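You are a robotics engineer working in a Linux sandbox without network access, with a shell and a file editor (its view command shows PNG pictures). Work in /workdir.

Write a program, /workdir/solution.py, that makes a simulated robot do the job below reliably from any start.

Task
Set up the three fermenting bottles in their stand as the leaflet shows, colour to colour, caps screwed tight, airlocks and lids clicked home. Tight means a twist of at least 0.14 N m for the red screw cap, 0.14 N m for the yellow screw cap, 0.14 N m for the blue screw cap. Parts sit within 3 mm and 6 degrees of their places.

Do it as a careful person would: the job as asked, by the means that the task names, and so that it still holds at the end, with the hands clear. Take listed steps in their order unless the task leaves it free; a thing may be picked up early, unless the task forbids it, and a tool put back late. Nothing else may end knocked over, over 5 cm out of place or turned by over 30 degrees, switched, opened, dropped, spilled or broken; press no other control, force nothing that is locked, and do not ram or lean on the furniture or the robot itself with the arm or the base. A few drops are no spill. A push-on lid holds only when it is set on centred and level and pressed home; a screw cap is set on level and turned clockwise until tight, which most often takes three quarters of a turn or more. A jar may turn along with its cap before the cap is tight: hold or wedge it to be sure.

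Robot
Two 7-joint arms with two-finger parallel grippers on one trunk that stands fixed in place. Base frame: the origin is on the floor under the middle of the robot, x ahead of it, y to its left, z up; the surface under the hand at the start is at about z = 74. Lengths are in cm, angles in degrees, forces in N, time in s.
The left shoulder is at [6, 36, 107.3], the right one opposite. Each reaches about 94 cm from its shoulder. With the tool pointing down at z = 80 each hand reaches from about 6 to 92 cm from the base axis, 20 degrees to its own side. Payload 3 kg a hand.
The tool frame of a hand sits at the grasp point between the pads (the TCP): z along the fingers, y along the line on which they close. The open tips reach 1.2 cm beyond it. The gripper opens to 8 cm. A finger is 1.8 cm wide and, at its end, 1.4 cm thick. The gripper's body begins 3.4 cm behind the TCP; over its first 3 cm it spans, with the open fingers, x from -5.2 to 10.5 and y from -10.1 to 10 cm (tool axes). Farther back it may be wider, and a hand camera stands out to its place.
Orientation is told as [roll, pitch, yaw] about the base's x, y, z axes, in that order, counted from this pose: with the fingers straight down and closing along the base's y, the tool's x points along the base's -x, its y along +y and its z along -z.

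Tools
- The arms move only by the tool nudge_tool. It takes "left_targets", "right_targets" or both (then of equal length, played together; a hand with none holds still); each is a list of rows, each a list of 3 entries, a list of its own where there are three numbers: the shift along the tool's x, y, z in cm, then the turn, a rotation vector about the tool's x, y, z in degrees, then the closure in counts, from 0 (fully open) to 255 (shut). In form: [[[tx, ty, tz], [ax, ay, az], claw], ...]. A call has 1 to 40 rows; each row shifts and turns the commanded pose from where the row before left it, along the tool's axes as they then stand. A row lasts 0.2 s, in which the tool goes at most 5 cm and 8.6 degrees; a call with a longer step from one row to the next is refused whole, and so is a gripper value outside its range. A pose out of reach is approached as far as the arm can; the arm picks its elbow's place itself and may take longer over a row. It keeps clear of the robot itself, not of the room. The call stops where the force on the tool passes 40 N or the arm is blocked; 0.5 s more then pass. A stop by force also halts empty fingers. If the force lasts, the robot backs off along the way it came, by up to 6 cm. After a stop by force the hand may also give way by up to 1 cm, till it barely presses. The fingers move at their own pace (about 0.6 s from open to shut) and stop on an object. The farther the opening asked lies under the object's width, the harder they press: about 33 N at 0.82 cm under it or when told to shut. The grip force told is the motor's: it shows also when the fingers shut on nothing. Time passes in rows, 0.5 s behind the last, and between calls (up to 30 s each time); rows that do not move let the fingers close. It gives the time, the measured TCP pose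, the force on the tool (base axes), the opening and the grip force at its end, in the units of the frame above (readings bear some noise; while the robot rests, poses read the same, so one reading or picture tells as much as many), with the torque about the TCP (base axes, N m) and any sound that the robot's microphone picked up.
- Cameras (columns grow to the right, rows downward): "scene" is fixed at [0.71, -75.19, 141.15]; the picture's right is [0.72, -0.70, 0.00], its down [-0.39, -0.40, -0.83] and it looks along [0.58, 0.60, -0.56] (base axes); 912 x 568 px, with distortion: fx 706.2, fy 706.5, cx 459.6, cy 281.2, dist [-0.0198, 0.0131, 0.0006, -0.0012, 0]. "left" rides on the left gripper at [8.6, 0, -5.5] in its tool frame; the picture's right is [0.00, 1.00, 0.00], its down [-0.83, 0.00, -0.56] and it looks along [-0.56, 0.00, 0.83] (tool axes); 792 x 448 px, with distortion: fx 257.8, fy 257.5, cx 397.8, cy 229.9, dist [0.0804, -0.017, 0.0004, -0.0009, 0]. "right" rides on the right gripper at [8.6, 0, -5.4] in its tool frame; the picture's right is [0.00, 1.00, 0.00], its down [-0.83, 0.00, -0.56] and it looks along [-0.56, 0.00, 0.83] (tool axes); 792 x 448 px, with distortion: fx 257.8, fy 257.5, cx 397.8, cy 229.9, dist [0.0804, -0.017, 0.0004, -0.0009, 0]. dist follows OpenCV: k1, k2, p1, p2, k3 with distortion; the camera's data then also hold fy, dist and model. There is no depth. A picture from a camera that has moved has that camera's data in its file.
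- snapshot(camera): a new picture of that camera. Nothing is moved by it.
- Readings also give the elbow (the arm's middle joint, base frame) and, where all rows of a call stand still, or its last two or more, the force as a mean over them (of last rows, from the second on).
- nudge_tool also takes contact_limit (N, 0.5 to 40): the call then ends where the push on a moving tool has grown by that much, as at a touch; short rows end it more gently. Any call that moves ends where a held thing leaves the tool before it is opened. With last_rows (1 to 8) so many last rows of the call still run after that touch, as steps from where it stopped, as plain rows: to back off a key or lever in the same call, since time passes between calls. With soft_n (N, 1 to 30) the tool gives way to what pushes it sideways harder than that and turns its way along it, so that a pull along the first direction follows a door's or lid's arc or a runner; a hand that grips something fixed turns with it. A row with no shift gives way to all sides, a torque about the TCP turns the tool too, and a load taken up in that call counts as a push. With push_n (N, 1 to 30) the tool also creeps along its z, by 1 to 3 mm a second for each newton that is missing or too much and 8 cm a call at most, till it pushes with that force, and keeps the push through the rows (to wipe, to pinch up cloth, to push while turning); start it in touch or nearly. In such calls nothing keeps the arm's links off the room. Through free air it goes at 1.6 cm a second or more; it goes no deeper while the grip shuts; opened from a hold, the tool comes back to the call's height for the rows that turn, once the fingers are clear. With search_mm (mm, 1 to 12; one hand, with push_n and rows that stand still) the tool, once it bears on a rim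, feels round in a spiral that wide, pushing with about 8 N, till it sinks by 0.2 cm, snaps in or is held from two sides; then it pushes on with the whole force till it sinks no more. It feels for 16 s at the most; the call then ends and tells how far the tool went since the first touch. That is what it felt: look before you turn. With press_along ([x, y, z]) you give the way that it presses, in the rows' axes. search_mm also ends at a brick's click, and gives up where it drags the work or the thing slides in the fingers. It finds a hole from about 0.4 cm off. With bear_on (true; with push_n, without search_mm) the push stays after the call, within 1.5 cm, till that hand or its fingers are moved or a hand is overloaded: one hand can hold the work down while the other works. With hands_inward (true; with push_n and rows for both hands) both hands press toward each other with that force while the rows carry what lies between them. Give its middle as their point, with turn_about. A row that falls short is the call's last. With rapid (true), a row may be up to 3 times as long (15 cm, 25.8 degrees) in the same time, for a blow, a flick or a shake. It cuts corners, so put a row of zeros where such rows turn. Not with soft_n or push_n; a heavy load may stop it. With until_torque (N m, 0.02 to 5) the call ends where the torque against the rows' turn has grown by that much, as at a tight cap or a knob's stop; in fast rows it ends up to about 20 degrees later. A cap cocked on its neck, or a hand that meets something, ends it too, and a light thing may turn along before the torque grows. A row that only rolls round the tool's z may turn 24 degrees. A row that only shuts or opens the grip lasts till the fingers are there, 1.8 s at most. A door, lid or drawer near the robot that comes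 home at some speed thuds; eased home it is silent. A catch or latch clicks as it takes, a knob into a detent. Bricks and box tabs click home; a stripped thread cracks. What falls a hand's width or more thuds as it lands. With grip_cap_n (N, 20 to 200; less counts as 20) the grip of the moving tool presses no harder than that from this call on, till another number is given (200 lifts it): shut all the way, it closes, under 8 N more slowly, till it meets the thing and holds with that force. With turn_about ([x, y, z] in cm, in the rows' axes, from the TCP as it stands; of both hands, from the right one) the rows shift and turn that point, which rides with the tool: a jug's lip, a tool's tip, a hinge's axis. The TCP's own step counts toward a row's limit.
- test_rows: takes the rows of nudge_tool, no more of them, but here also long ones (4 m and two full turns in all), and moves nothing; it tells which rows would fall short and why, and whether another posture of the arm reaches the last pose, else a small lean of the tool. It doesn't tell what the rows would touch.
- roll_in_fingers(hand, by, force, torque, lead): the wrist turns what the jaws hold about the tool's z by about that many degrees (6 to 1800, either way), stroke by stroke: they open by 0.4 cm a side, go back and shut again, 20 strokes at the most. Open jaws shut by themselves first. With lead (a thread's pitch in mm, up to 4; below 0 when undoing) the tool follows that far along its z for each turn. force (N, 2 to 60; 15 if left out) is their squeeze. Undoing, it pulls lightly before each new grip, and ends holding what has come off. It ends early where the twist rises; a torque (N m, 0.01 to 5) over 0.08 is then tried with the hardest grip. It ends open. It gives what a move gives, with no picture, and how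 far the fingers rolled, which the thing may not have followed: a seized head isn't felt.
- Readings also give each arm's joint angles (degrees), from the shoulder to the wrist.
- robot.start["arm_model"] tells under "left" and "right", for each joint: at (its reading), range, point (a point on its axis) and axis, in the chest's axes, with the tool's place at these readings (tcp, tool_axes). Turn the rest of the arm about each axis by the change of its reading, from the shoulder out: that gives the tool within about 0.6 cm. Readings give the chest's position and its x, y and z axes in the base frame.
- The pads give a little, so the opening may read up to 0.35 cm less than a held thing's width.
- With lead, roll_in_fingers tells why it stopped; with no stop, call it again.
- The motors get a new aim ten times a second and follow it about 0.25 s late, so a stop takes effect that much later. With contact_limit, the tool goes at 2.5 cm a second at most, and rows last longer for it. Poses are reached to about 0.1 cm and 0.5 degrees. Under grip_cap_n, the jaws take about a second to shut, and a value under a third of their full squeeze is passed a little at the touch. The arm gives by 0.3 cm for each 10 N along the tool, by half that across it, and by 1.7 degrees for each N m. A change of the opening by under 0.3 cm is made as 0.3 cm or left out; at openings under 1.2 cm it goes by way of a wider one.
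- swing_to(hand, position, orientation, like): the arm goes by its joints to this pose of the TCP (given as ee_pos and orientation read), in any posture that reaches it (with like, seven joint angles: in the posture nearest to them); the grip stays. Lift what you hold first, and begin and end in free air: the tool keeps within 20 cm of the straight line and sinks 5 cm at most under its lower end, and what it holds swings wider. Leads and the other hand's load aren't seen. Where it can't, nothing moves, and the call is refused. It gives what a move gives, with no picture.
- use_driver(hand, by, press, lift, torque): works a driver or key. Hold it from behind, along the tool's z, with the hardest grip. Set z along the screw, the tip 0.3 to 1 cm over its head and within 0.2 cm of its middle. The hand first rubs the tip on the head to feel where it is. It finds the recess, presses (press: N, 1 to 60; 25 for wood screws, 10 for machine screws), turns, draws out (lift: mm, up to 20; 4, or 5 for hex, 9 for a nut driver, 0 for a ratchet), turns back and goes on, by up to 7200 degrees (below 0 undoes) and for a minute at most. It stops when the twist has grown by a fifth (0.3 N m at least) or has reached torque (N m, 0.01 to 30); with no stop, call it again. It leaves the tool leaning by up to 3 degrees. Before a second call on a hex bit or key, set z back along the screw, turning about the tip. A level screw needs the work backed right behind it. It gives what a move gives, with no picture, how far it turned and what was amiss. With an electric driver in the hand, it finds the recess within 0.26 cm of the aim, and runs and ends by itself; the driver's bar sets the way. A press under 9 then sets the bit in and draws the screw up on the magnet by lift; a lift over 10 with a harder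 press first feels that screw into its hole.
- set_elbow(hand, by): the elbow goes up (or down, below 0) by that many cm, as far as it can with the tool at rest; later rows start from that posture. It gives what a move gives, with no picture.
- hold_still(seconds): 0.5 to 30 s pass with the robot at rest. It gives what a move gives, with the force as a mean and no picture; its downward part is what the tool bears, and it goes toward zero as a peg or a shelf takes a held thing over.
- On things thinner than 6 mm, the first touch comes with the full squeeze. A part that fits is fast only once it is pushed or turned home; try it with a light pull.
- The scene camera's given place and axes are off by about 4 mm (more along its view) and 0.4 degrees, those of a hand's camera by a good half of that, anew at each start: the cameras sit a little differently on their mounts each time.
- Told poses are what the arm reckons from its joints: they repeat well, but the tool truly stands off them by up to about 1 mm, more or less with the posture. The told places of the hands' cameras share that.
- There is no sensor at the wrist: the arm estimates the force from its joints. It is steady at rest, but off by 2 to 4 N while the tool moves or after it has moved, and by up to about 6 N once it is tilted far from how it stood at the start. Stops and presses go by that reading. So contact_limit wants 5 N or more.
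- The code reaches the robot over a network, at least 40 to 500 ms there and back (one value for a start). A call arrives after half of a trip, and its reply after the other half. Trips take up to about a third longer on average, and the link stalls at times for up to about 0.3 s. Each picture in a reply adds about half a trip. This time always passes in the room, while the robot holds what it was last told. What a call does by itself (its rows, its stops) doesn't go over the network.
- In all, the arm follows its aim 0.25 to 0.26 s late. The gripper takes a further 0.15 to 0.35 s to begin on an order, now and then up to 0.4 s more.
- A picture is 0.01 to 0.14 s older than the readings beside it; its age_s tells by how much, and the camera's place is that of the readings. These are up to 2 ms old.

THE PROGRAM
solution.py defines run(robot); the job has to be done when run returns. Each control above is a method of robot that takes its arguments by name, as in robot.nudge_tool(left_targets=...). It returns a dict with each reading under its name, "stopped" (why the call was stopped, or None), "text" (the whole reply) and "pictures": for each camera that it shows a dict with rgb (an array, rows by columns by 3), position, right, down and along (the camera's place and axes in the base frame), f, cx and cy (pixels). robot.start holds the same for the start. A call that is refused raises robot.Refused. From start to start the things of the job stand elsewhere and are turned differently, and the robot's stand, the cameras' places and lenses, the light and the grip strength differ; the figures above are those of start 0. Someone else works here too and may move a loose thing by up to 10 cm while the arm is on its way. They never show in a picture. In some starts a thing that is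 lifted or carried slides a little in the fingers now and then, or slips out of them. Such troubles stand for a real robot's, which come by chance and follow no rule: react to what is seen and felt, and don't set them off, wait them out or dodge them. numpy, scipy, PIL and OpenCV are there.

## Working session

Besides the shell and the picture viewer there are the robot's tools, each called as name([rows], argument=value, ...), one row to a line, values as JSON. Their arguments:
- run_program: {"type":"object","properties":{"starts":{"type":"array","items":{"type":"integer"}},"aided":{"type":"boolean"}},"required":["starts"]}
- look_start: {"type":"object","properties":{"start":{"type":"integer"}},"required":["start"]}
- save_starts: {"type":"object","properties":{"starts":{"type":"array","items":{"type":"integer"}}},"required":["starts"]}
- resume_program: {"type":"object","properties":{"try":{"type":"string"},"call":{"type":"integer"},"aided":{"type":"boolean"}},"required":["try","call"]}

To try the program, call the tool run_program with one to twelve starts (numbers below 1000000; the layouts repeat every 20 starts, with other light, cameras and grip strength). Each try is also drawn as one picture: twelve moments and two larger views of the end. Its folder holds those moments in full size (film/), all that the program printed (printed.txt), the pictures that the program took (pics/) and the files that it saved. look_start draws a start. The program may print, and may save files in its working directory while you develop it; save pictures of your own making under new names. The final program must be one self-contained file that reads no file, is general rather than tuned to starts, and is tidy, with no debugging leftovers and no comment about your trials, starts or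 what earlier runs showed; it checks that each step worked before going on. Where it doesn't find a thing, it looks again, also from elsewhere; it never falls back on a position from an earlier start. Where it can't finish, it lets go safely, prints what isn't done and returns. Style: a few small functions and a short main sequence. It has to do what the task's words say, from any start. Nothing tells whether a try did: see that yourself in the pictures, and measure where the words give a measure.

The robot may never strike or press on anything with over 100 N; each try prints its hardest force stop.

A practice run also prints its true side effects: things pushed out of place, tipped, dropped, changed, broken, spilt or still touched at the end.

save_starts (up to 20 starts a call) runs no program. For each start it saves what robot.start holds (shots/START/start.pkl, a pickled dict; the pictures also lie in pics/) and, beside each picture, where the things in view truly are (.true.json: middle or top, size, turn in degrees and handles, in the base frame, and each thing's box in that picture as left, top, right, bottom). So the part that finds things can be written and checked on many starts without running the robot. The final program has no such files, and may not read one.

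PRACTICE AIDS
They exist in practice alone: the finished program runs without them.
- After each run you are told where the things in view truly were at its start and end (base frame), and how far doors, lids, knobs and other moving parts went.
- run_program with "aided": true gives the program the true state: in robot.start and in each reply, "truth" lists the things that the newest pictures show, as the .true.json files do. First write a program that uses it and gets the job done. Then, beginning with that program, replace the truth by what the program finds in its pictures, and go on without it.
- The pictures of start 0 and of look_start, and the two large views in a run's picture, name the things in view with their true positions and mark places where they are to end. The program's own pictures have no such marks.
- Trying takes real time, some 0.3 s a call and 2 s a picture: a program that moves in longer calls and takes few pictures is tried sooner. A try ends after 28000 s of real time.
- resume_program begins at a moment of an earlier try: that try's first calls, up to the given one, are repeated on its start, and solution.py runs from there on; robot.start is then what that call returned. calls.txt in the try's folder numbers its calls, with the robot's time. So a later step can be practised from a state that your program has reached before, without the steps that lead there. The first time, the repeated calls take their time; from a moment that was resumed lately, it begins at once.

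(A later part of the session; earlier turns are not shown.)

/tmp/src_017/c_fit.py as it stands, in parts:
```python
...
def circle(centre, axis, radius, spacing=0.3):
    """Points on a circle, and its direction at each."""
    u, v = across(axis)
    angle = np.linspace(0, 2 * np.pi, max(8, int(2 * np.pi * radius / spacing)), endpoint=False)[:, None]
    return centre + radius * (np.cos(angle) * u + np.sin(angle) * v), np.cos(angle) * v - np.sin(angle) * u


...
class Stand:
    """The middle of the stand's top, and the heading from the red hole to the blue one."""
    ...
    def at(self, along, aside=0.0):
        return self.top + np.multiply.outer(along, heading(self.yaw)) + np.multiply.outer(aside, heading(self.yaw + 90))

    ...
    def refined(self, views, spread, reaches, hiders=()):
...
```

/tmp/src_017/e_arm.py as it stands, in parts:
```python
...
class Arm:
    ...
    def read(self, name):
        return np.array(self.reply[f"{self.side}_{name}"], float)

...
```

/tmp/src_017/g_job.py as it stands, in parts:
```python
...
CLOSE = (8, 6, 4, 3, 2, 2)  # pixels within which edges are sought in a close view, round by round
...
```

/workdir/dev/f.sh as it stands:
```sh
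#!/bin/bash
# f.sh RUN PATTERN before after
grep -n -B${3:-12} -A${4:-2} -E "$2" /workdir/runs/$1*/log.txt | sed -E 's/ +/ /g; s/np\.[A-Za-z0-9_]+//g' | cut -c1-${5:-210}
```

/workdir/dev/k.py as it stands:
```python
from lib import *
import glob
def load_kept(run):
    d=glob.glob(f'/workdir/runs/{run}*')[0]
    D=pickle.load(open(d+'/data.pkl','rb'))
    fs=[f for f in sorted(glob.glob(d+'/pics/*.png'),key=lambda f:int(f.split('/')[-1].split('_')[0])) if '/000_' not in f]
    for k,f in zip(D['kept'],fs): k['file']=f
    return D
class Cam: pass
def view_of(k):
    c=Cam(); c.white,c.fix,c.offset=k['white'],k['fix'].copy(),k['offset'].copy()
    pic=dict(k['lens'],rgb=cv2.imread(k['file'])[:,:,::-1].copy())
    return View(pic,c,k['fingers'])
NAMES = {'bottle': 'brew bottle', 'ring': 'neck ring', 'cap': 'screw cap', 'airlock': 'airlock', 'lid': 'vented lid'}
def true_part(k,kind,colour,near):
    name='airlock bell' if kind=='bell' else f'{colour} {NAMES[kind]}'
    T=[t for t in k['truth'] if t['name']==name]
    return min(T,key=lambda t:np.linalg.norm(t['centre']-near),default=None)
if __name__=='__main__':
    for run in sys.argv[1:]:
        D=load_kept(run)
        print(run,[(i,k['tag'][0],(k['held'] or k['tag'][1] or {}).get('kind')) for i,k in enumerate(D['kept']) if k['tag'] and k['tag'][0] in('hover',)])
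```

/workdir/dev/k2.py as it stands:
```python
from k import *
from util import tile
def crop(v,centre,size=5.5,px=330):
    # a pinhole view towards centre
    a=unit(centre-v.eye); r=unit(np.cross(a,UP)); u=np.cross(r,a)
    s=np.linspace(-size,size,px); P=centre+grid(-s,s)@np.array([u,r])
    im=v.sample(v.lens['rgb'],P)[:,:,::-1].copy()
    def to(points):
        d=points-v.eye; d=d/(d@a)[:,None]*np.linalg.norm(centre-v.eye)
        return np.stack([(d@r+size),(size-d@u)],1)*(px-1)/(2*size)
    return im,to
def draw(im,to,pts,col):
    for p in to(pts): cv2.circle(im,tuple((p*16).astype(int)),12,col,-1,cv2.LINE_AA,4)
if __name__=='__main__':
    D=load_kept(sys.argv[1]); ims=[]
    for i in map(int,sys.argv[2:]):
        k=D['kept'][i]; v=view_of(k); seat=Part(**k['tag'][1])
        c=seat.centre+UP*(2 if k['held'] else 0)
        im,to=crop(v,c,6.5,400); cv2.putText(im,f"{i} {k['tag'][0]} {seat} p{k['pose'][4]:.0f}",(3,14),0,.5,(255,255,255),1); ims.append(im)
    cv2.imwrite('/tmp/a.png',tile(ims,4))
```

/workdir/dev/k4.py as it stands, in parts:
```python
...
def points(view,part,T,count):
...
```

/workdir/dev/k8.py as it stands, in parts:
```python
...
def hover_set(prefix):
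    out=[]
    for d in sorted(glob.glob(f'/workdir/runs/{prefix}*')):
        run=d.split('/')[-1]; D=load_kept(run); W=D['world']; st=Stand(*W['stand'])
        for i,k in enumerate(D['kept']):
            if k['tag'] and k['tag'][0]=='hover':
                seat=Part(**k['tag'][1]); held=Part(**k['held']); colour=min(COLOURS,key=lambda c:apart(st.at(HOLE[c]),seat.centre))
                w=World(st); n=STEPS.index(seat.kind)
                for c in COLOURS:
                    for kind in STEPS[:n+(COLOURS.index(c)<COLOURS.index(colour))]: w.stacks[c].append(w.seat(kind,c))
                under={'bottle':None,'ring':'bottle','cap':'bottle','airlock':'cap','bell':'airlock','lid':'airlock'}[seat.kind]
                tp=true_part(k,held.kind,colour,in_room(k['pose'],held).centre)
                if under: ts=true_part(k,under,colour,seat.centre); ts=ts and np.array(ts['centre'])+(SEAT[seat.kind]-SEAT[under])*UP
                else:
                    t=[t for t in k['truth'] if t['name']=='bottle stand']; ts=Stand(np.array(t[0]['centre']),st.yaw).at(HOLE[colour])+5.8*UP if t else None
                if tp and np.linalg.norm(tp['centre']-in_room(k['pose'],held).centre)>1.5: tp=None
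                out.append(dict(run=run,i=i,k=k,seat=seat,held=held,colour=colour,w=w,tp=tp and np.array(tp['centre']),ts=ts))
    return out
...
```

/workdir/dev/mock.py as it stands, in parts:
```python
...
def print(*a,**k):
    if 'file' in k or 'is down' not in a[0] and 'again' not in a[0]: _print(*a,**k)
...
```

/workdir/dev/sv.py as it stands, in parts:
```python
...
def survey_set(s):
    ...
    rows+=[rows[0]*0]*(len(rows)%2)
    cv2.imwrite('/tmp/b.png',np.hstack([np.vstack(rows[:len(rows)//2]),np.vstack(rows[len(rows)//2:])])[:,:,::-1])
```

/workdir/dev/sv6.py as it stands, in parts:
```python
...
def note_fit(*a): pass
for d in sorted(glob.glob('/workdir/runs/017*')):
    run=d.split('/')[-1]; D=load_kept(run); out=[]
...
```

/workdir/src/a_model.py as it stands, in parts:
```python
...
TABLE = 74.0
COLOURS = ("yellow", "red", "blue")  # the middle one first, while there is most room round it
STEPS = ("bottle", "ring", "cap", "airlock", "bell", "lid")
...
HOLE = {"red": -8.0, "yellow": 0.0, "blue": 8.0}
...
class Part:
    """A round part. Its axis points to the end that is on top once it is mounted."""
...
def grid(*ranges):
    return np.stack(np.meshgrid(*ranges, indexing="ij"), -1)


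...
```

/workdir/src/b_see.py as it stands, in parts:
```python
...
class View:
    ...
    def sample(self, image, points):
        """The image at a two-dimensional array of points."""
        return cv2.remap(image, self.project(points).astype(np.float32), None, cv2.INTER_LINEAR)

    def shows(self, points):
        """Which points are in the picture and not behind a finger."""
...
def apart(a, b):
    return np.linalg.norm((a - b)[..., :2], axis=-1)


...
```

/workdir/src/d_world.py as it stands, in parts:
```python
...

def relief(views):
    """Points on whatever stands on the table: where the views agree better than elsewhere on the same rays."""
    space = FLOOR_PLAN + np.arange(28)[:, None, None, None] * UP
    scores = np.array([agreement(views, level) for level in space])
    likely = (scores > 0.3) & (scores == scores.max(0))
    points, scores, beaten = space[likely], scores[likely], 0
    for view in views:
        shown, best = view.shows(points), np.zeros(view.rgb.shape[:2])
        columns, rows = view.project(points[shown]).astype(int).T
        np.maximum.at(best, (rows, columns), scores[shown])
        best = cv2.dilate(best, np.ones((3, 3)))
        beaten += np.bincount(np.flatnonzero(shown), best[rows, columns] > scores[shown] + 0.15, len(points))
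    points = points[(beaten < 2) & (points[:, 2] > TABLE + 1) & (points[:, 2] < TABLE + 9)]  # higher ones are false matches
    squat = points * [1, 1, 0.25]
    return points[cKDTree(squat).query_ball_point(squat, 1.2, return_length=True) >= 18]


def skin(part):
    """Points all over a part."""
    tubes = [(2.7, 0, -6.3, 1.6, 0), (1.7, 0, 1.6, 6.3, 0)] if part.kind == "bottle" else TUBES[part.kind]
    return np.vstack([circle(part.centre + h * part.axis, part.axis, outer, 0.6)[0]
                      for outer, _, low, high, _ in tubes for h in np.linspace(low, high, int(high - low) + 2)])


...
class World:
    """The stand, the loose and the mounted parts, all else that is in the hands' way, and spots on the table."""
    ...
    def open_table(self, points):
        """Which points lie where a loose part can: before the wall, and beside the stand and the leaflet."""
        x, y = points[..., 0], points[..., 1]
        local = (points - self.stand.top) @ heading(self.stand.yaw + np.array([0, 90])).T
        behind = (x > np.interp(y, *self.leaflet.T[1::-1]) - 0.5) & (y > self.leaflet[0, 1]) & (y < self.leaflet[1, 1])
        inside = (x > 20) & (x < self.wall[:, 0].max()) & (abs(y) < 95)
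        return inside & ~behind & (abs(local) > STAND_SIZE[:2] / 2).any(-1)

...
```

```bash
cd /workdir/dev && export OMP_NUM_THREADS=1 && cat > cl3.py <<'E'
from sv import *
import inspect
src=open('/workdir/src/d_world.py').read(); src=src[src.index('def relief'):src.index('def skin')].replace(' & (points[:, 2] < TABLE + 9)',''); exec(src)
def ortho(views,P):
    best=np.full(P.shape[:2],1e9); out=np.zeros(P.shape,np.float32)
    for v in views:
        d=np.where(v.shows(P),apart(P,v.eye),1e9); m=d<best; out[m]=v.sample(v.rgb,P)[m]; best[m]=d[m]
    return (np.clip(out*1.3,0,1)*255).astype(np.uint8).copy()
ims=[]
for s in map(int,sys.argv[1:]):
    views,w,truth,W=survey_set(s)
    tops=relief(views); tops=tops[w.open_table(tops)]
    x1,y1=100,70; c=0.26
    P=grid(np.arange(x1,25,-c),np.arange(y1,-100,-c),[75])[:,:,0]
    im=ortho(views,P)
    for p in tops: cv2.circle(im,(int((y1-p[1])/c),int((x1-p[0])/c)),1,(0,255,0) if p[2]<78.5 else (0,255,255) if p[2]<83 else (255,0,255) if p[2]<90 else (255,0,0),-1)
    cv2.putText(im,str(s),(5,20),0,0.7,(255,255,0),2); ims.append(im)
cv2.imwrite('/tmp/b.png',np.vstack([np.hstack(ims[i:i+2]) for i in range(0,len(ims),2)])[:,:,::-1])
E
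python cl3.py 60 61 62 64 73 75
```

```text
(no output)
```

View /tmp/b.png

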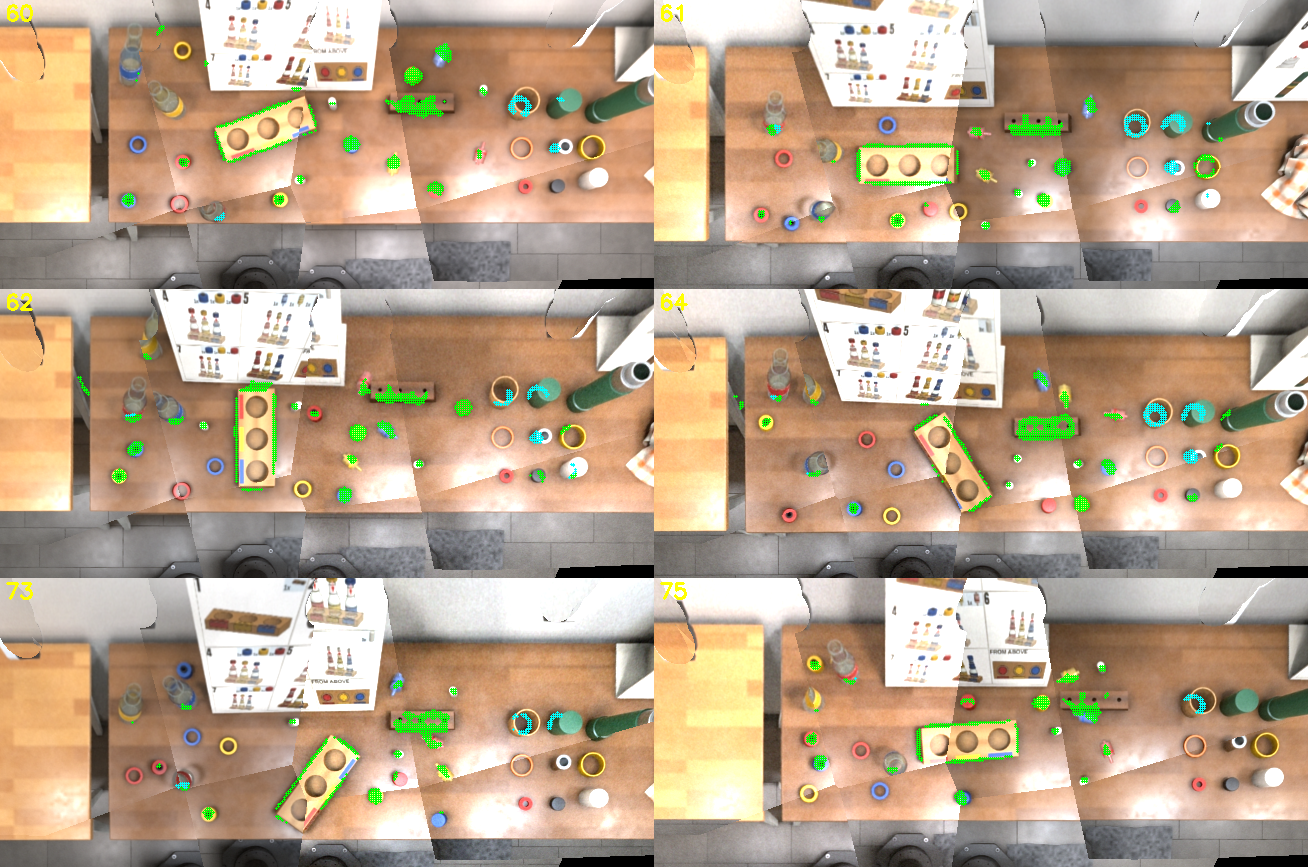

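```bash
cd /workdir/dev && export OMP_NUM_THREADS=1 && python k8.py 017 airlock; cat k9.py
```

```text
60 59 y airlock r p-70 0.84 held [-0.14  0.08 -0.1 ] seat [-0.08  0.1   0.03] prior [ 0.18 -0.13  0.  ] REL [0.06 0.02 0.13] 
60 62 r airlock r p78 0.77 held [0.06 0.06 0.12] seat [-0.3  -0.27 -0.02] prior [-0.22 -0.19  0.  ] REL [-0.37 -0.33 -0.14] <<<
60 63 r airlock r p78 0.78 held [ 0.07  0.05 -0.03] seat [-0.28 -0.29 -0.01] prior [-0.22 -0.2   0.  ] REL [-0.35 -0.34  0.02] <<<
60 64 r airlock r p78 0.84 held [ 0.06 -0.02  0.01] seat [-0.27 -0.3  -0.01] prior [-0.22 -0.2   0.  ] REL [-0.33 -0.27 -0.02] <<<
60 65 r airlock r p78 0.84 held [ 0.1   0.07 -0.01] seat [-0.31 -0.31  0.02] prior [-0.22 -0.2   0.  ] REL [-0.41 -0.37  0.02] <<<
60 66 r airlock r p78 0.81 held [0.1  0.06 0.03] seat [-0.26 -0.25 -0.02] prior [-0.22 -0.2   0.  ] REL [-0.35 -0.32 -0.04] <<<
60 67 r airlock r p78 0.81 held [ 0.05  0.01 -0.03] seat [-0.26 -0.29 -0.02] prior [-0.22 -0.2   0.  ] REL [-0.31 -0.31  0.01] <<<
60 79 r airlock l p-70 0.84 held [-0.04  0.01 -0.05] seat [-0.03  0.11  0.02] prior [0.09 0.28 0.  ] REL [0.01 0.11 0.07] 
61 98 y airlock r p-78 0.85 held [-0.05 -0.03 -0.12] seat [-1.11  3.01  0.2 ] prior [-1.11  3.01  0.2 ] REL [-1.06  3.04  0.32] <<<
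62 55 y airlock r p-78 0.82 held [-0.08  0.14 -0.16] seat [ 0.04 -0.1  -0.  ] prior [ 0.06 -0.16  0.  ] REL [ 0.13 -0.25  0.16] <<<
62 56 y airlock r p-78 0.83 held [ 0.01  0.13 -0.1 ] seat [ 0.07 -0.08 -0.03] prior [ 0.05 -0.16  0.  ] REL [ 0.06 -0.21  0.08] 
62 60 r airlock r p-70 0.83 held [-0.07  0.06 -0.07] seat [ 0.05  0.07 -0.03] prior [0.09 0.03 0.  ] REL [0.12 0.02 0.04] 
64 54 y airlock r p-78 0.73 held [ 0.11 -0.01 -0.09] seat [ 0.06 -0.13 -0.  ] prior [ 0.04 -0.32  0.  ] REL [-0.05 -0.11  0.09] 
64 58 r airlock l p-78 0.87 held [ 0.07 -0.21 -0.1 ] seat [-0.08  0.25  0.  ] prior [-0.08  0.25  0.  ] REL [-0.14  0.45  0.1 ] <<<
64 59 r airlock l p-78 0.89 held [ 0.05 -0.18 -0.08] seat [-0.07  0.25  0.  ] prior [-0.07  0.25  0.  ] REL [-0.12  0.43  0.08] <<<
64 60 r airlock l p-78 0.89 held [ 0.08 -0.22 -0.1 ] seat [ 0.01  0.18 -0.  ] prior [-0.07  0.25  0.  ] REL [-0.07  0.4   0.09] <<<
64 61 r airlock l p-78 0.90 held [ 0.07 -0.18 -0.14] seat [-0.09  0.35  0.  ] prior [-0.09  0.35  0.  ] REL [-0.16  0.52  0.14] <<<
64 62 r airlock l p-78 0.89 held [ 0.08 -0.17 -0.11] seat [ 0.   0.3 -0. ] prior [-0.09  0.35  0.  ] REL [-0.08  0.47  0.11] <<<
65 54 y airlock r p-78 0.80 held [-0.01  0.1  -0.06] seat [ 0.04  0.03 -0.01] prior [ 0.05 -0.23  0.  ] REL [ 0.05 -0.07  0.06] 
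65 69 r airlock r p-78 0.86 held [-0.01  0.01 -0.15] seat [-0.01  0.01 -0.01] prior [ 0.01 -0.13  0.  ] REL [0.   0.   0.14] 
67 68 y airlock l p-70 0.83 held [ 0.02 -0.04 -0.03] seat [ 0.01 -0.12  0.09] prior [ 0.24 -0.12  0.  ] REL [-0.01 -0.07  0.12] 
67 72 r airlock l p-78 0.87 held [ 0.04 -0.02 -0.03] seat [-0.05  0.05  0.05] prior [-0.08  0.25  0.  ] REL [-0.09  0.07  0.08] 
68 56 y airlock r p-62 0.84 held [ 0.06 -0.03  0.03] seat [ 0.14 -0.01  0.01] prior [ 0.06 -0.15  0.  ] REL [ 0.08  0.03 -0.02] 
68 59 r airlock r p70 0.72 held [-0.04 -0.1   0.09] seat [-0.05 -0.06 -0.01] prior [-0.13  0.04  0.  ] REL [-0.01  0.04 -0.09] 
73 105 y airlock r p78 0.80 held [ 0.04  0.04 -0.04] seat [0.1  0.04 0.03] prior [ 0.15 -0.15  0.  ] REL [0.06 0.   0.07] 
73 120 r airlock l p-70 0.82 held [-0.13  0.07 -0.22] seat [-0.11  0.07 -0.06] prior [0.01 0.16 0.  ] REL [0.01 0.01 0.16] 
75 106 y airlock l p-70 0.81 held [-0.06  0.13 -0.11] seat [-0.02  0.09  0.01] prior [ 0.07 -0.04  0.  ] REL [ 0.04 -0.04  0.12] 
75 109 r airlock r p-78 0.80 held [-0.02  0.07 -0.08] seat [ 0.35  0.07 -0.07] prior [0.16 0.18 0.  ] REL [ 0.38 -0.    0.01] <<<
75 110 r airlock r p-78 0.78 held [-0.07 -0.01 -0.08] seat [ 0.01  0.01 -0.01] prior [0.16 0.18 0.  ] REL [0.08 0.02 0.07] 
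77 67 y airlock r p78 0.69 held [-0.14  0.06  0.03] seat [-0.08 -0.02 -0.05] prior [-0.16  0.19  0.  ] REL [ 0.06 -0.07 -0.08] 
77 68 y airlock r p78 0.62 held [-0.2   0.03  0.02] seat [-0.07 -0.04 -0.04] prior [-0.17  0.18  0.  ] REL [ 0.13 -0.07 -0.05] 
77 69 y airlock r p78 0.64 held [-0.16 -0.05  0.02] seat [-0.05 -0.02 -0.03] prior [-0.17  0.18  0.  ] REL [ 0.11  0.02 -0.05] 
77 72 r airlock r p-78 0.76 held [-0.02  0.03 -0.05] seat [0.07 0.05 0.05] prior [ 0.33 -0.02  0.  ] REL [0.09 0.01 0.1 ] 
from k8 import *
from k2 import crop,draw,tile
H=hover_set(sys.argv[1]); ims=[]
for a in sys.argv[2:]:
    r,i=a.split('/'); h=[h for h in H if h['run'].endswith('start'+r) and h['i']==int(i)][0]
    k=h['k']; v=view_of(k); p=in_fingers(v,k['pose'],h['held']); s=seat_in_view(v,h['w'],p.kind,h['colour'],p)
    im,to=crop(v,h['seat'].centre,6.5,460); stack=[replace(q,centre=q.centre+s.centre-h['seat'].centre) for q in h['w'].stacks[h['colour']]]
    if stack: draw(im,to,part_edges(v,stack[:4],[p])[0],(0,255,0))
    draw(im,to,part_edges(v,[p])[0],(255,255,255))
    cv2.putText(im,f"{a} p{k['pose'][4]:.0f}",(3,14),0,.5,(255,255,255),1); ims.append(im)
cv2.imwrite('/tmp/a.png',tile(ims,4))
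```

```bash
cd /workdir/dev && export OMP_NUM_THREADS=1 && python k9.py 017 60/62 68/59 73/105 77/67 64/58 62/55 75/109 67/72
```

```text
(no output)
```

View /tmp/a.png

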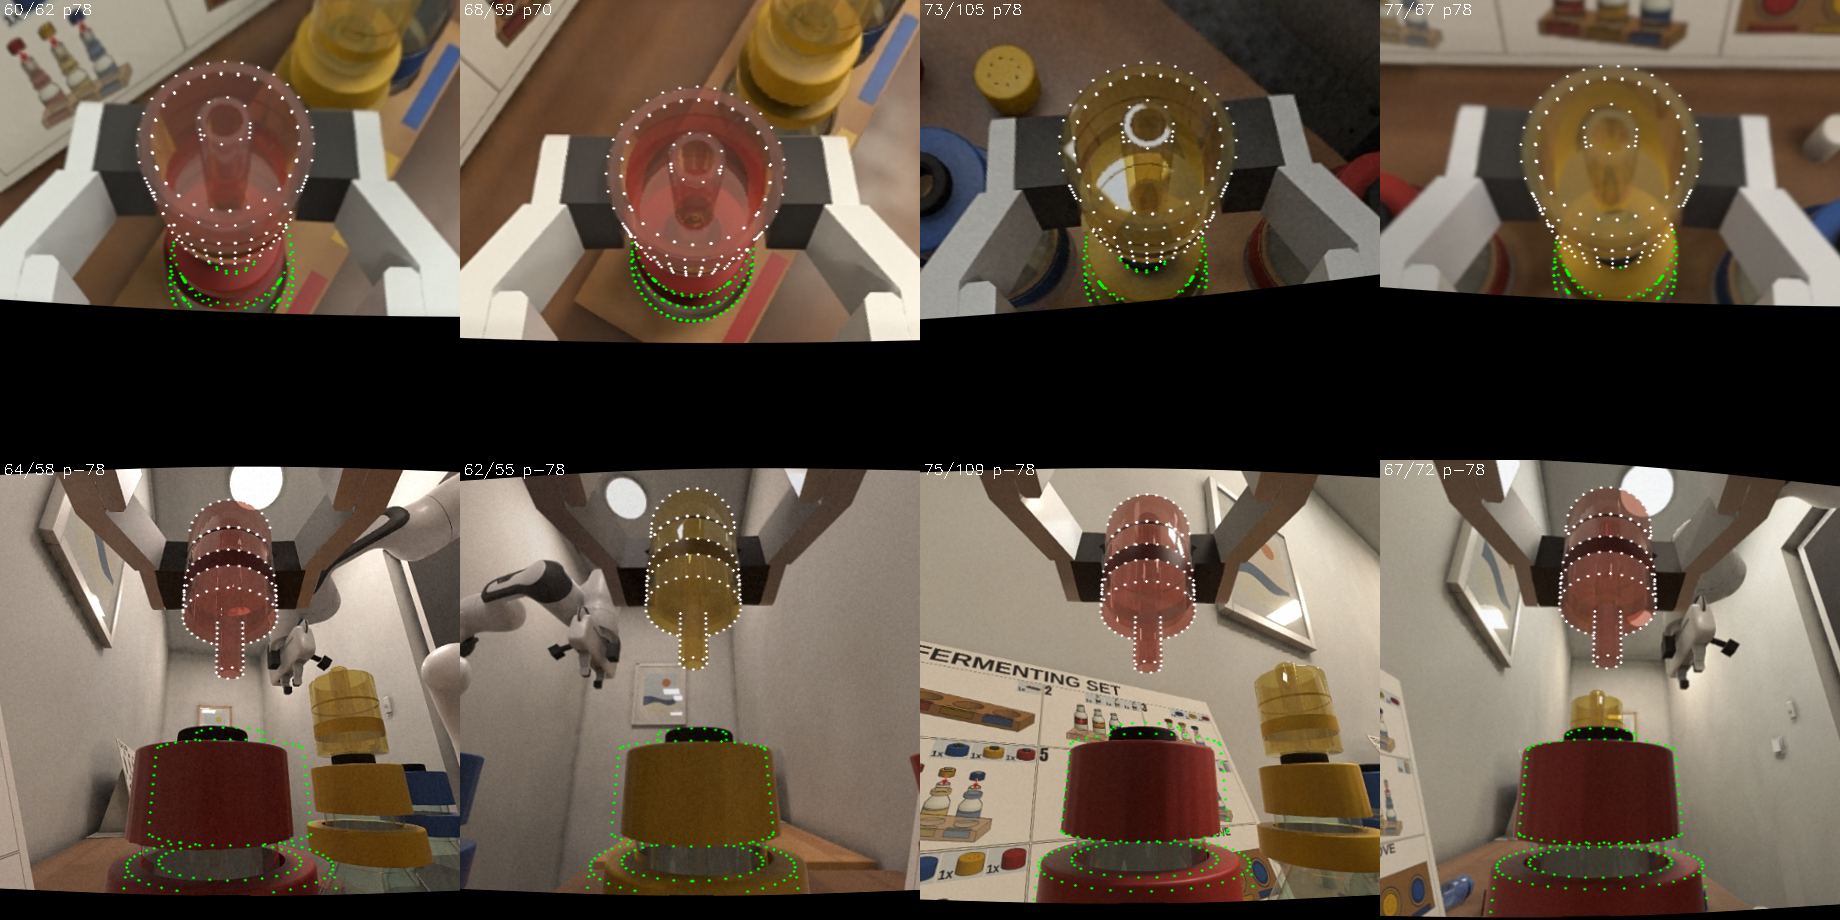

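```bash
cd /workdir/dev && export OMP_NUM_THREADS=1 && cat > k10.py <<'E'
from k import *
def log(*a): pass
for d in sorted(glob.glob('/workdir/runs/017*')):
    run=d.split('/')[-1]; D=load_kept(run); st=Stand(*D['world']['stand']); first=None
    for i,k in enumerate(D['kept']):
        t=[t for t in k['truth'] if t['name']=='bottle stand']
        if not t: continue
        t=t[0]; first=first or t
        if k['tag'] and k['tag'][0]=='tight':
            seat=Part(**k['tag'][1]); w=World(st)
            for c in COLOURS:
                for kind in STEPS[:2+(COLOURS.index(c)<=COLOURS.index(seat.colour))]: w.stacks[c].append(w.seat(kind,c))
            v=view_of(k); f=st.refined([v],[0.3,0.3,0.1,1e-3,1e-3,2],(12,10,*CLOSE),sum(w.stacks.values(),[]))
            out=[]
            for c in COLOURS:
                tc=true_part(k,'cap',c,seat.centre)
                if tc and tc['centre'][2]>85: out.append(f"{c[0]} old {apart(np.array(tc['centre']),st.at(HOLE[c])):.2f} new {(np.array(tc['centre'])-f.at(HOLE[c]))[:2]}")
            print(run[-2:],seat.colour[0],'moved',(np.array(t['centre'])-first['centre'])[:2],t['yaw']-first['yaw'],'fit %.2f'%f.score,f.top-st.top,'%.1f'%(f.yaw-st.yaw),*out)
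E
python k10.py; cd ..; dev/f.sh 017_start77 "^HOVER yellow airlock" 0 7 200 | head -30
```

```text
60 y moved [0.1 0. ] 0.0 fit 0.90 [ 0.03 -0.04 -0.03] 0.0 y old 0.12 new [ 0.08 -0.02]
60 r moved [ 0.1 -0.1] -1.0 fit 0.96 [ 0.13 -0.06 -0.03] -0.4 y old 0.22 new [0.08 0.  ] r old 0.20 new [0.02 0.05]
60 b moved [ 0.2 -0.1] -1.0 fit 0.95 [ 0.17 -0.11 -0.03] -0.2 y old 0.22 new [0.04 0.05] r old 0.31 new [0.11 0.01]
61 y moved [0.1 0. ] 0.0 fit 0.83 [ 0.09 -0.03  0.01] -0.3 y old 0.02 new [-0.08  0.05]
61 r moved [ 0.1 -0.1] 0.0 fit 0.95 [ 0.09 -0.05 -0.  ] -0.3 y old 0.11 new [0.02 0.07] r old 0.08 new [-0.13 -0.03]
61 b moved [ 0.1 -0.1] 0.0 fit 0.90 [ 0.23 -0.1   0.02] -0.5 y old 0.11 new [-0.12  0.12] r old 0.13 new [-0.19  0.02]
62 y moved [ 0.1 -0.1] 0.0 fit 0.96 [ 0.09 -0.04  0.  ] -0.1 y old 0.08 new [-0.03  0.09]
62 r moved [0.1 0. ] 0.0 fit 0.96 [ 0.1   0.03 -0.01] -0.1 y old 0.17 new [-0.04  0.12] r old 0.17 new [-0.24  0.06]
62 b moved [0.2 0. ] 0.0 fit 0.92 [ 0.18 -0.03 -0.02] -0.0 y old 0.17 new [-0.02  0.08] r old 0.10 new [-0.22  0.11]
64 y moved [0. 0.] 0.0 fit 0.97 [ 0.03 -0.02  0.  ] -0.3 y old 0.25 new [0.13 0.21]
64 r moved [0.1 0. ] 0.0 fit 0.94 [ 0.05 -0.12 -0.02] -0.3 y old 0.25 new [0.12 0.31] r old 0.26 new [0.18 0.18]
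64 b moved [0.1 0. ] -1.0 fit 0.98 [0.04 0.04 0.02] -0.5 y old 0.32 new [0.22 0.15] r old 0.26 new [0.18 0.04]
65 y moved [0. 0.] 0.0 fit 0.92 [-0.   -0.03 -0.01] -0.1 y old 0.10 new [ 0.09 -0.01]
65 r moved [ 0.1 -0.1] 0.0 fit 0.88 [ 0.08 -0.13 -0.02] -0.2 y old 0.19 new [0.1  0.09] r old 0.13 new [0.06 0.11]
65 b moved [ 0.1 -0.1] 0.0 fit 0.96 [ 0.09 -0.16 -0.02] -0.1 y old 0.23 new [0.1  0.02] r old 0.13 new [0.05 0.14]
67 y moved [0. 0.] 0.0 fit 0.87 [ 0.06 -0.02 -0.03] -0.1 y old 0.27 new [ 0.18 -0.1 ]
67 r moved [0.1 0. ] 0.0 fit 0.87 [ 0.07 -0.01 -0.  ] -0.3 y old 0.27 new [ 0.17 -0.11] r old 0.27 new [0.14 0.09]
67 b moved [0.1 0. ] 0.0 fit 0.94 [ 0.11 -0.02 -0.01] -0.2 y old 0.27 new [ 0.13 -0.1 ] r old 0.27 new [0.11 0.1 ]
68 y moved [0. 0.] 0.0 fit 0.91 [ 0.01 -0.03  0.  ] -0.1 y old 0.23 new [ 0.17 -0.11]
68 r moved [ 0.  -0.1] 0.0 fit 0.95 [-0.01  0.   -0.  ] -0.1 y old 0.23 new [ 0.19 -0.14] r old 0.14 new [ 0.02 -0.14]
68 b moved [ 0.  -0.1] 0.0 fit 0.91 [-0.   -0.01 -0.02] -0.2 y old 0.16 new [ 0.09 -0.13] r old 0.14 new [-0.   -0.13]
73 y moved [0. 0.] 0.0 fit 0.95 [-0.08 -0.01 -0.04] -0.0 y old 0.02 new [0.09 0.03]
73 r moved [0. 0.] 0.0 fit 0.97 [-0.03 -0.08  0.01] -0.1 y old 0.13 new [ 0.14 -0.  ] r old 0.12 new [ 0.09 -0.04]
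73 b moved [0. 0.] 0.0 fit 0.93 [-0.08 -0.08  0.  ] -0.2 y old 0.13 new [0.19 0.01] r old 0.12 new [ 0.12 -0.05]
73 b moved [0.1 0. ] -1.0 fit 0.86 [ 0.14 -0.01 -0.03] -0.4 y old 0.21 new [0.07 0.03] r old 0.16 new [-0.01 -0.04]
75 y moved [0. 0.] 0.0 fit 0.87 [ 0.02 -0.    0.03] -0.0 y old 0.05 new [-0.05 -0.04]
75 r moved [0. 0.] 0.0 fit 0.87 [ 0.06 -0.03  0.02] -0.3 y old 0.05 new [-0.09 -0.01] r old 0.08 new [-0.07  0.1 ]
75 r moved [0.1 0. ] -1.0 fit 0.90 [ 0.08 -0.02 -0.02] -0.7 y old 0.08 new [-0.   -0.02] r old 0.29 new [0.06 0.2 ]
75 b moved [0.1 0. ] -1.0 fit 0.92 [ 0.15 -0.06  0.04] -0.8 y old 0.08 new [-0.08  0.02] r old 0.25 new [-0.02  0.13]
77 y moved [ 0.  -0.1] 0.0 fit 0.89 [ 0.01 -0.02 -0.01] -0.1 y old 0.25 new [ 0.15 -0.16]
77 r moved [ 0.  -0.1] 0.0 fit 0.94 [ 0.02 -0.06 -0.01] -0.2 y old 0.25 new [ 0.14 -0.13] r old 0.25 new [ 0.12 -0.13]
77 b moved [ 0.  -0.1] 0.0 fit 0.83 [ 0.06 -0.08  0.01] -0.1 y old 0.25 new [ 0.1  -0.11] r old 0.33 new [ 0.2  -0.11]
613:HOVER yellow airlock true-est [ 0.09 -0.08 0.02] tilt 4 yaw 180.0 seat true-est [ 0.16 -0.08 3.8 ] tilt 4 yaw 180.0
614- picture 67
615-HELD 0.69 [-0.02 0.03 -0.05] -0.3 true-est [ 0.14 -0.05 0.03] tilt 4 yaw 180.0
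616-SEAT 0.68 [ 0.08 -0.2 0.05]
617- #516 968.8 r [ 46.73 -20.42 92.95 -0.3 77.6 179.7 ] miss [ 0.02 -0.04 0. ] F [-1.9 -1.2 -0.4] w 2.9 true-est [ 0.17 -0.05 -0.05] tilt 4 yaw -180.0
618- #517 970.4 r [ 46.81 -20.38 92.28 -0.3 77.6 179.7 ] miss [0.1 0. 1.98] F [-1.9 -0.3 -0.4] w 2.93 c stopped in row 4 (right hand): the force on the tool changed by as much as was asked; the comman
619- #518 971.6 r [ 46.77 -20.39 92.28 -0.2 77.6 179.8 ] miss [ 0.06 -0.01 1.98] F [-2.6 -1.4 -0.6] w 2.9 c stopped in row 2 (right hand): the force on the tool changed by as much as was asked; the co
620- #519 972.8 r [ 46.69 -20.41 94.3 -0.3 77.6 179.6 ] miss [-0.02 -0.03 -0.05] F [-0.9 -1. -1.4] w 2.9 true-est [ 0.21 -0.06 -0. ] tilt 4 yaw 180.0
621:HOVER yellow airlock true-est [ 0.21 -0.06 -0. ] tilt 4 yaw 180.0 seat true-est [ 0.26 -0.28 3.8 ] tilt 4 yaw 180.0
622- picture 68
623-HELD 0.62 [-0.02 0.03 0.01] -0.3 true-est [ 0.2 -0.03 0.02] tilt 4 yaw 180.0
624-SEAT 0.71 [ 0.1 -0.22 0.04]
625- #521 974.7 r [ 46.72 -20.39 92.97 -0.3 77.6 179.7 ] miss [-0. -0.01 0.02] F [-1. -0.3 0.3] w 2.9 true-est [ 0.17 0.05 -0.05] tilt 4 yaw -180.0
626- #522 976.3 r [ 46.77 -20.37 92.31 -0.2 77.6 179.7 ] miss [0.05 0.01 2.01] F [-2.9 -2.5 -0.6] w 2.93 c stopped in row 4 (right hand): the force on the tool changed by as much as was asked; the com
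627- #523 977.5 r [ 46.78 -20.4 92.31 -0.2 77.6 179.7 ] miss [ 0.06 -0.02 2.01] F [-2.2 -1.3 -0.3] w 2.9 c stopped in row 2 (right hand): the force on the tool changed by as much as was asked; the com
628- #524 978.7 r [ 46.72 -20.41 94.28 -0.3 77.6 179.6 ] miss [-0. -0.03 -0.07] F [-1.2 -0.9 -1.9] w 2.9 true-est [0.17 0.07 0.04] tilt 4 yaw 180.0
629:HOVER yellow airlock true-est [0.17 0.07 0.04] tilt 4 yaw 180.0 seat true-est [ 0.26 -0.18 3.8 ] tilt 4 yaw 180.0
630- picture 69
631-HELD 0.64 [ 0.02 -0.02 0.01] -0.2 true-est [0.16 0.05 0.02] tilt 4 yaw -180.0
632-SEAT 0.7 [ 0.11 -0.21 0.03]
633- #526 980.7 r [ 46.59 -20.38 92.93 0.4 77.1 180.3 ] miss [0.06 0.01 0. ] F [-1.9 -0.3 0.4] w 2.9 true-est [ 0.19 0.02 -0.03] tilt 4 yaw -180.0
634- #527 983.2 r [ 46.56 -20.39 90.64 0.2 77. 180.1 ] miss [ 0.03 -0. 0.36] F [-1.7 -0.5 1.8] w 2.93 c stopped in row 7 (right hand): the force on the tool changed by as much as was asked; the comman
635- #528 984.4 r [ 46.59 -20.37 90.63 0.3 76.9 180.2 ] miss [0.06 0.02 0.35] F [-2.4 0.5 2. ] w 2.93 c stopped in row 1 (right hand): the force on the tool changed by as much as was asked; the comman
636- #529 985.4 r [ 46.61 -20.36 90.6 0.2 77. 180.1 ] miss [0.08 0.03 0.17] F [-2.7 0.1 6.4] w 2.93 true-est [ 0.18 -0. -0. ] tilt 2 yaw -180.0
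```

```bash
cd /workdir && grep -n -E "hardest press|FAILED|FETCH|SHIFT" runs/017_start65/log.txt | sed -E 's/ +/ /g' | awk '{k=$0; sub(/.*hardest/,"",k); if ($0 !~ /hardest/ || k!=last) print; if ($0 ~ /hardest/) last=k}' | cut -c1-260 | sed -n 8,50p; grep -l "hardest press" runs/017*/log.txt
```

```text
328:FETCH red cap [42.67 11.01 75.15] left [ 42.67 11.01 75.55 0. 0. -80. ] 0.02
430:FETCH blue cap [31.31 25.79 75.15] right [ 31.31 25.79 75.55 0. 0. 110. ] 0.03
534:FETCH yellow airlock [ 60.17 -70.73 75.5 ] right [ 60.52 -70.12 75.56 0. 12. 60. ] 1.49
571:SHIFT red airlock [ 68.11 -65.49 75.5 ] right [ 68.46 -66.09 75.56 0. 12. 120. ] 0.4477691797341861
586: #484 817.8 r [ 53.28 -7.69 78.56 -0.5 12.7 180. ] miss [0.56 0.31 3.25] F [0.5 0.3 1.1] w 2.91 c stopped in row 2 (right hand): the arm was blocked (hand on something outside); the commanded pose is now the measured one {'the right wrist leant on somethin
587: #485 818.6 r [ 53.9 -7.3 78.9 -1. 13.8 179.9] miss [0.62 0.39 0.34] F [1.3 0.8 0.7] w 2.91 {'the right wrist leant on something, up to 28 N': '', 'hardest press of base, trunk or arm so far': '42 N'} true-est [0.02 0.1 0.03] tilt 88 yaw -149.0
588: #486 819.6 r [ 53.99 -7.24 78.96 -1.3 13.9 179.9 ] miss [0.71 0.45 0.4 ] F [ 0.2 1.2 -0.1] w 4.2 {'the right wrist leant on something, up to 36 N': '', 'hardest press of base, trunk or arm so far': '42 N'} 
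590:FETCH red airlock [52. -8. 75.5] right [52.7 -8. 75.56 0. 12. -0.18] 1.31
597:FAILED the red airlock is being moved
626:FETCH red airlock [54.12 -7.34 75.5 ] right [54.82 -7.34 75.56 0. 12. 0. ] 1.47
636: #534 895.8 r [54.87 -7.3 81.52 -0.1 12. 0.8 ] miss [ 0.04 0.04 -0.04] F [ 0. 1.4 -0.4] w 2.88 {'hardest press of base, trunk or arm so far': '42 N'} true-est [-0.01 0.02 -0.02] tilt 90 yaw -90.0
637: #537 900.6 r [ 54.78 -7.32 104.04 -0.1 12. 0.8 ] miss [-0.06 0.01 0.04] F [ 1.5 0.6 -0.4] w 2.88 {'hardest press of base, trunk or arm so far': '42 N'} true-est [-0.02 0.04 -0.04] tilt 90 yaw -90.0
638: #538 904.2 r [ 43.69 -22.09 103.97 -1.1 -78. 71.2 ] miss [-0.09 0.08 -0.03] F [5.4 5.1 1.1] w 2.88 {'hardest press of base, trunk or arm so far': '42 N'} true-est [ 0.01 -0.01 -0.12] tilt 0 yaw -108.0
639: #539 906.4 r [ 43.74 -22.11 94.35 -1.3 -78.1 71.3 ] miss [-0.04 0.06 -0.1 ] F [5.7 4.4 0. ] w 2.88 {'hardest press of base, trunk or arm so far': '42 N'} true-est [ 0.06 0.01 -0.1 ] tilt 0 yaw -108.0
640: #540 907.2 r [ 43.73 -22.11 94.37 -1.2 -78.1 71.2 ] miss [-0.05 0.06 -0.08] F [ 5.7 4.5 -0.1] w 2.88 {'hardest press of base, trunk or arm so far': '42 N'} true-est [ 0.07 0.01 -0.12] tilt 0 yaw -108.0
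645: #542 908.8 r [ 43.8 -22.17 93. -1.2 -78.1 71.2 ] miss [-0.04 0.04 -0.03] F [5.8 5. 1.2] w 2.88 {'hardest press of base, trunk or arm so far': '42 N'} true-est [ 0.02 -0.05 -0.18] tilt 0 yaw -108.0
646: #543 911.0 r [ 43.85 -22.22 90.84 0.9 -78.2 69.1 ] miss [ 0.01 -0.01 0.46] F [6. 4. 1.5] w 2.88 c stopped in row 7 (right hand): the force on the tool changed by as much as was asked; the commanded pose now lies on the row's line, as far along as t {'hard
647: #544 912.1 r [ 43.83 -22.22 90.84 0.9 -78.2 69.1 ] miss [-0.01 -0.01 0.46] F [5.6 4. 1.2] w 2.88 c stopped in row 2 (right hand): the force on the tool changed by as much as was asked; the commanded pose now lies on the row's line, as far along as t {'har
648: #545 912.9 r [ 43.82 -22.22 90.82 0.4 -78.2 69.6 ] miss [-0.02 -0.01 0.18] F [6. 3.8 7.9] w 2.88 {'hardest press of base, trunk or arm so far': '42 N'} true-est [ 0. 0. -0.1] tilt 0 yaw -108.0
649: #546 913.7 r [ 43.8 -22.21 90.81 -0.3 -78.3 70.3 ] miss [-0.04 0. 0.37] F [ 6.5 3.2 15.3] w 2.88 {'hardest press of base, trunk or arm so far': '42 N'} true-est [ 0.02 -0.01 -0.09] tilt 0 yaw -108.0
650: #547 914.5 r [ 43.82 -22.21 90.71 -0.7 -78.3 70.7 ] miss [-0.02 0. 0.47] F [ 7.6 3.6 20.9] w 2.88 {'heard': 'snap', 'hardest press of base, trunk or arm so far': '42 N'} true-est [-0. -0.01 -0.09] tilt 0 yaw -108.0
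652: #548 915.4 r [ 43.83 -22.23 90.72 -0.1 -78.3 70.2 ] miss [ 0.01 -0.02 0.01] F [5.4 4.8 2.3] w 2.88 {'hardest press of base, trunk or arm so far': '42 N'} true-est [-0.01 0.01 -0.1 ] tilt 0 yaw -108.0
653: #549 916.6 r [ 43.83 -22.23 90.72 -0.1 -78.3 70.2 ] miss [ 0.01 -0.02 0.01] F [4.9 5. 0.9] w 5.28 {'hardest press of base, trunk or arm so far': '42 N'} 
659:SHIFT blue airlock [ 54.54 -30.99 75.5 ] right [ 54.54 -30.99 75.64 0. 20. 150. ] 1.0956934168271886
670: #562 938.6 r [ 54.58 -30.97 81.65 0.1 19.8 151.6 ] miss [ 0.07 -0.02 0.02] F [0.5 0.8 0.4] w 6.0 {'hardest press of base, trunk or arm so far': '42 N'} ?
676: #570 957.2 r [51.94 -8.14 75.62 -0.1 -0.2 60.3 ] miss [0.02 0. 0. ] F [0.9 0.2 0.8] w 7.29 {'hardest press of base, trunk or arm so far': '42 N'} 
680:FETCH blue airlock [52. -8. 75.5] left [ 52.61 -8.35 75.64 0. 20. -29.87] 1.26
690: #586 991.8 l [ 52.92 -8.12 81.63 0.1 19.9 -29.7 ] miss [ 0.06 0.04 -0.01] F [ 0. 1. -0.4] w 2.88 {'hardest press of base, trunk or arm so far': '42 N'} ?
706: #600 1012.0 l [ 36.77 -8.09 90.63 0.8 -70.3 -100.7 ] miss [ 0.05 -0.08 0.01] F [-1.6 -1.2 -0.4] w 5.28 {'hardest press of base, trunk or arm so far': '42 N'} 
715:FETCH white bell [ 50.52 -54.2 75.55] right [ 50.52 -54.2 77.2 0. 0. 20. ] 0.05
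725: #617 1040.1 r [ 50.39 -54.01 83.11 0.1 -0.1 20. ] miss [-0.05 -0.02 -0.09] F [0.7 0.8 0.3] w 1.71 {'hardest press of base, trunk or arm so far': '42 N'} true-est [ 0.05 -0.01 0.02] tilt 0 yaw 145.0
726: #620 1042.5 r [ 40. -54.01 108.93 0. -0.1 20.1 ] miss [-0. -0.02 -0.07] F [0.8 1.1 1.2] w 1.71 {'hardest press of base, trunk or arm so far': '42 N'} true-est [ 0.04 -0.01 -0. ] tilt 0 yaw 145.0
727: #621 1045.7 r [ 39.99 -15.25 108.94 0. -0.1 80.1 ] miss [-0.01 -0.13 -0.06] F [1.4 0.4 1.5] w 1.71 {'hardest press of base, trunk or arm so far': '42 N'} true-est [ 0.1 -0.01 -0.01] tilt 0 yaw -155.0
728: #622 1049.0 r [ 40.04 -15.13 98.1 0. 0. 80.1 ] miss [-0.06 -0.01 -0.03] F [ 0.4 -0.1 1.4] w 1.71 {'hardest press of base, trunk or arm so far': '42 N'} true-est [ 0.05 -0.03 0.03] tilt 0 yaw -155.0
733: #624 1050.6 r [ 40.2 -15.2 96.58 0. -0.1 80.1 ] miss [ 0.03 0. -0.11] F [ 1.2 -0.2 1. ] w 1.71 {'hardest press of base, trunk or arm so far': '42 N'} true-est [-0.04 0.11 0.04] tilt 0 yaw -155.0
734: #625 1053.4 r [ 40.16 -15.16 93.34 0. -0.1 80.1 ] miss [-0.01 0.04 0.35] F [-0.2 0.7 1.3] w 1.71 c stopped in row 10 (right hand): the force on the tool changed by as much as was asked; the commanded pose now lies on the row's line, as far along as {'hard
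735: #626 1054.4 r [ 40.18 -15.13 93.34 0. 0. 80.1 ] miss [0.01 0.07 0.35] F [0.1 0.9 1.3] w 1.71 c stopped in row 1 (right hand): the force on the tool changed by as much as was asked; the commanded pose now lies on the row's line, as far along as t {'hardest
737: #627 1055.7 r [ 40.18 -15.13 93.34 0. 0. 80.1 ] miss [0.01 0.07 0. ] F [0.2 1.1 0.5] w 4.11 {'hardest press of base, trunk or arm so far': '42 N'} 
743:FETCH white bell [31.82 28.39 74.9 ] right [33. 28.39 75.56 0. 12. 0. ] 1.4
750:FAILED the white bell is not where it was
778:FETCH white bell [32.52 28.01 74.9 ] right [33.69 28.01 75.56 0. 12. 0. ] 1.65
784:FAILED the white bell is not where it was
813:FETCH white bell [ 38.65 -32.4 75.55] right [ 38.65 -32.4 77.2 0. 0. 50. ] 1.21
runs/017_start65/log.txt
```

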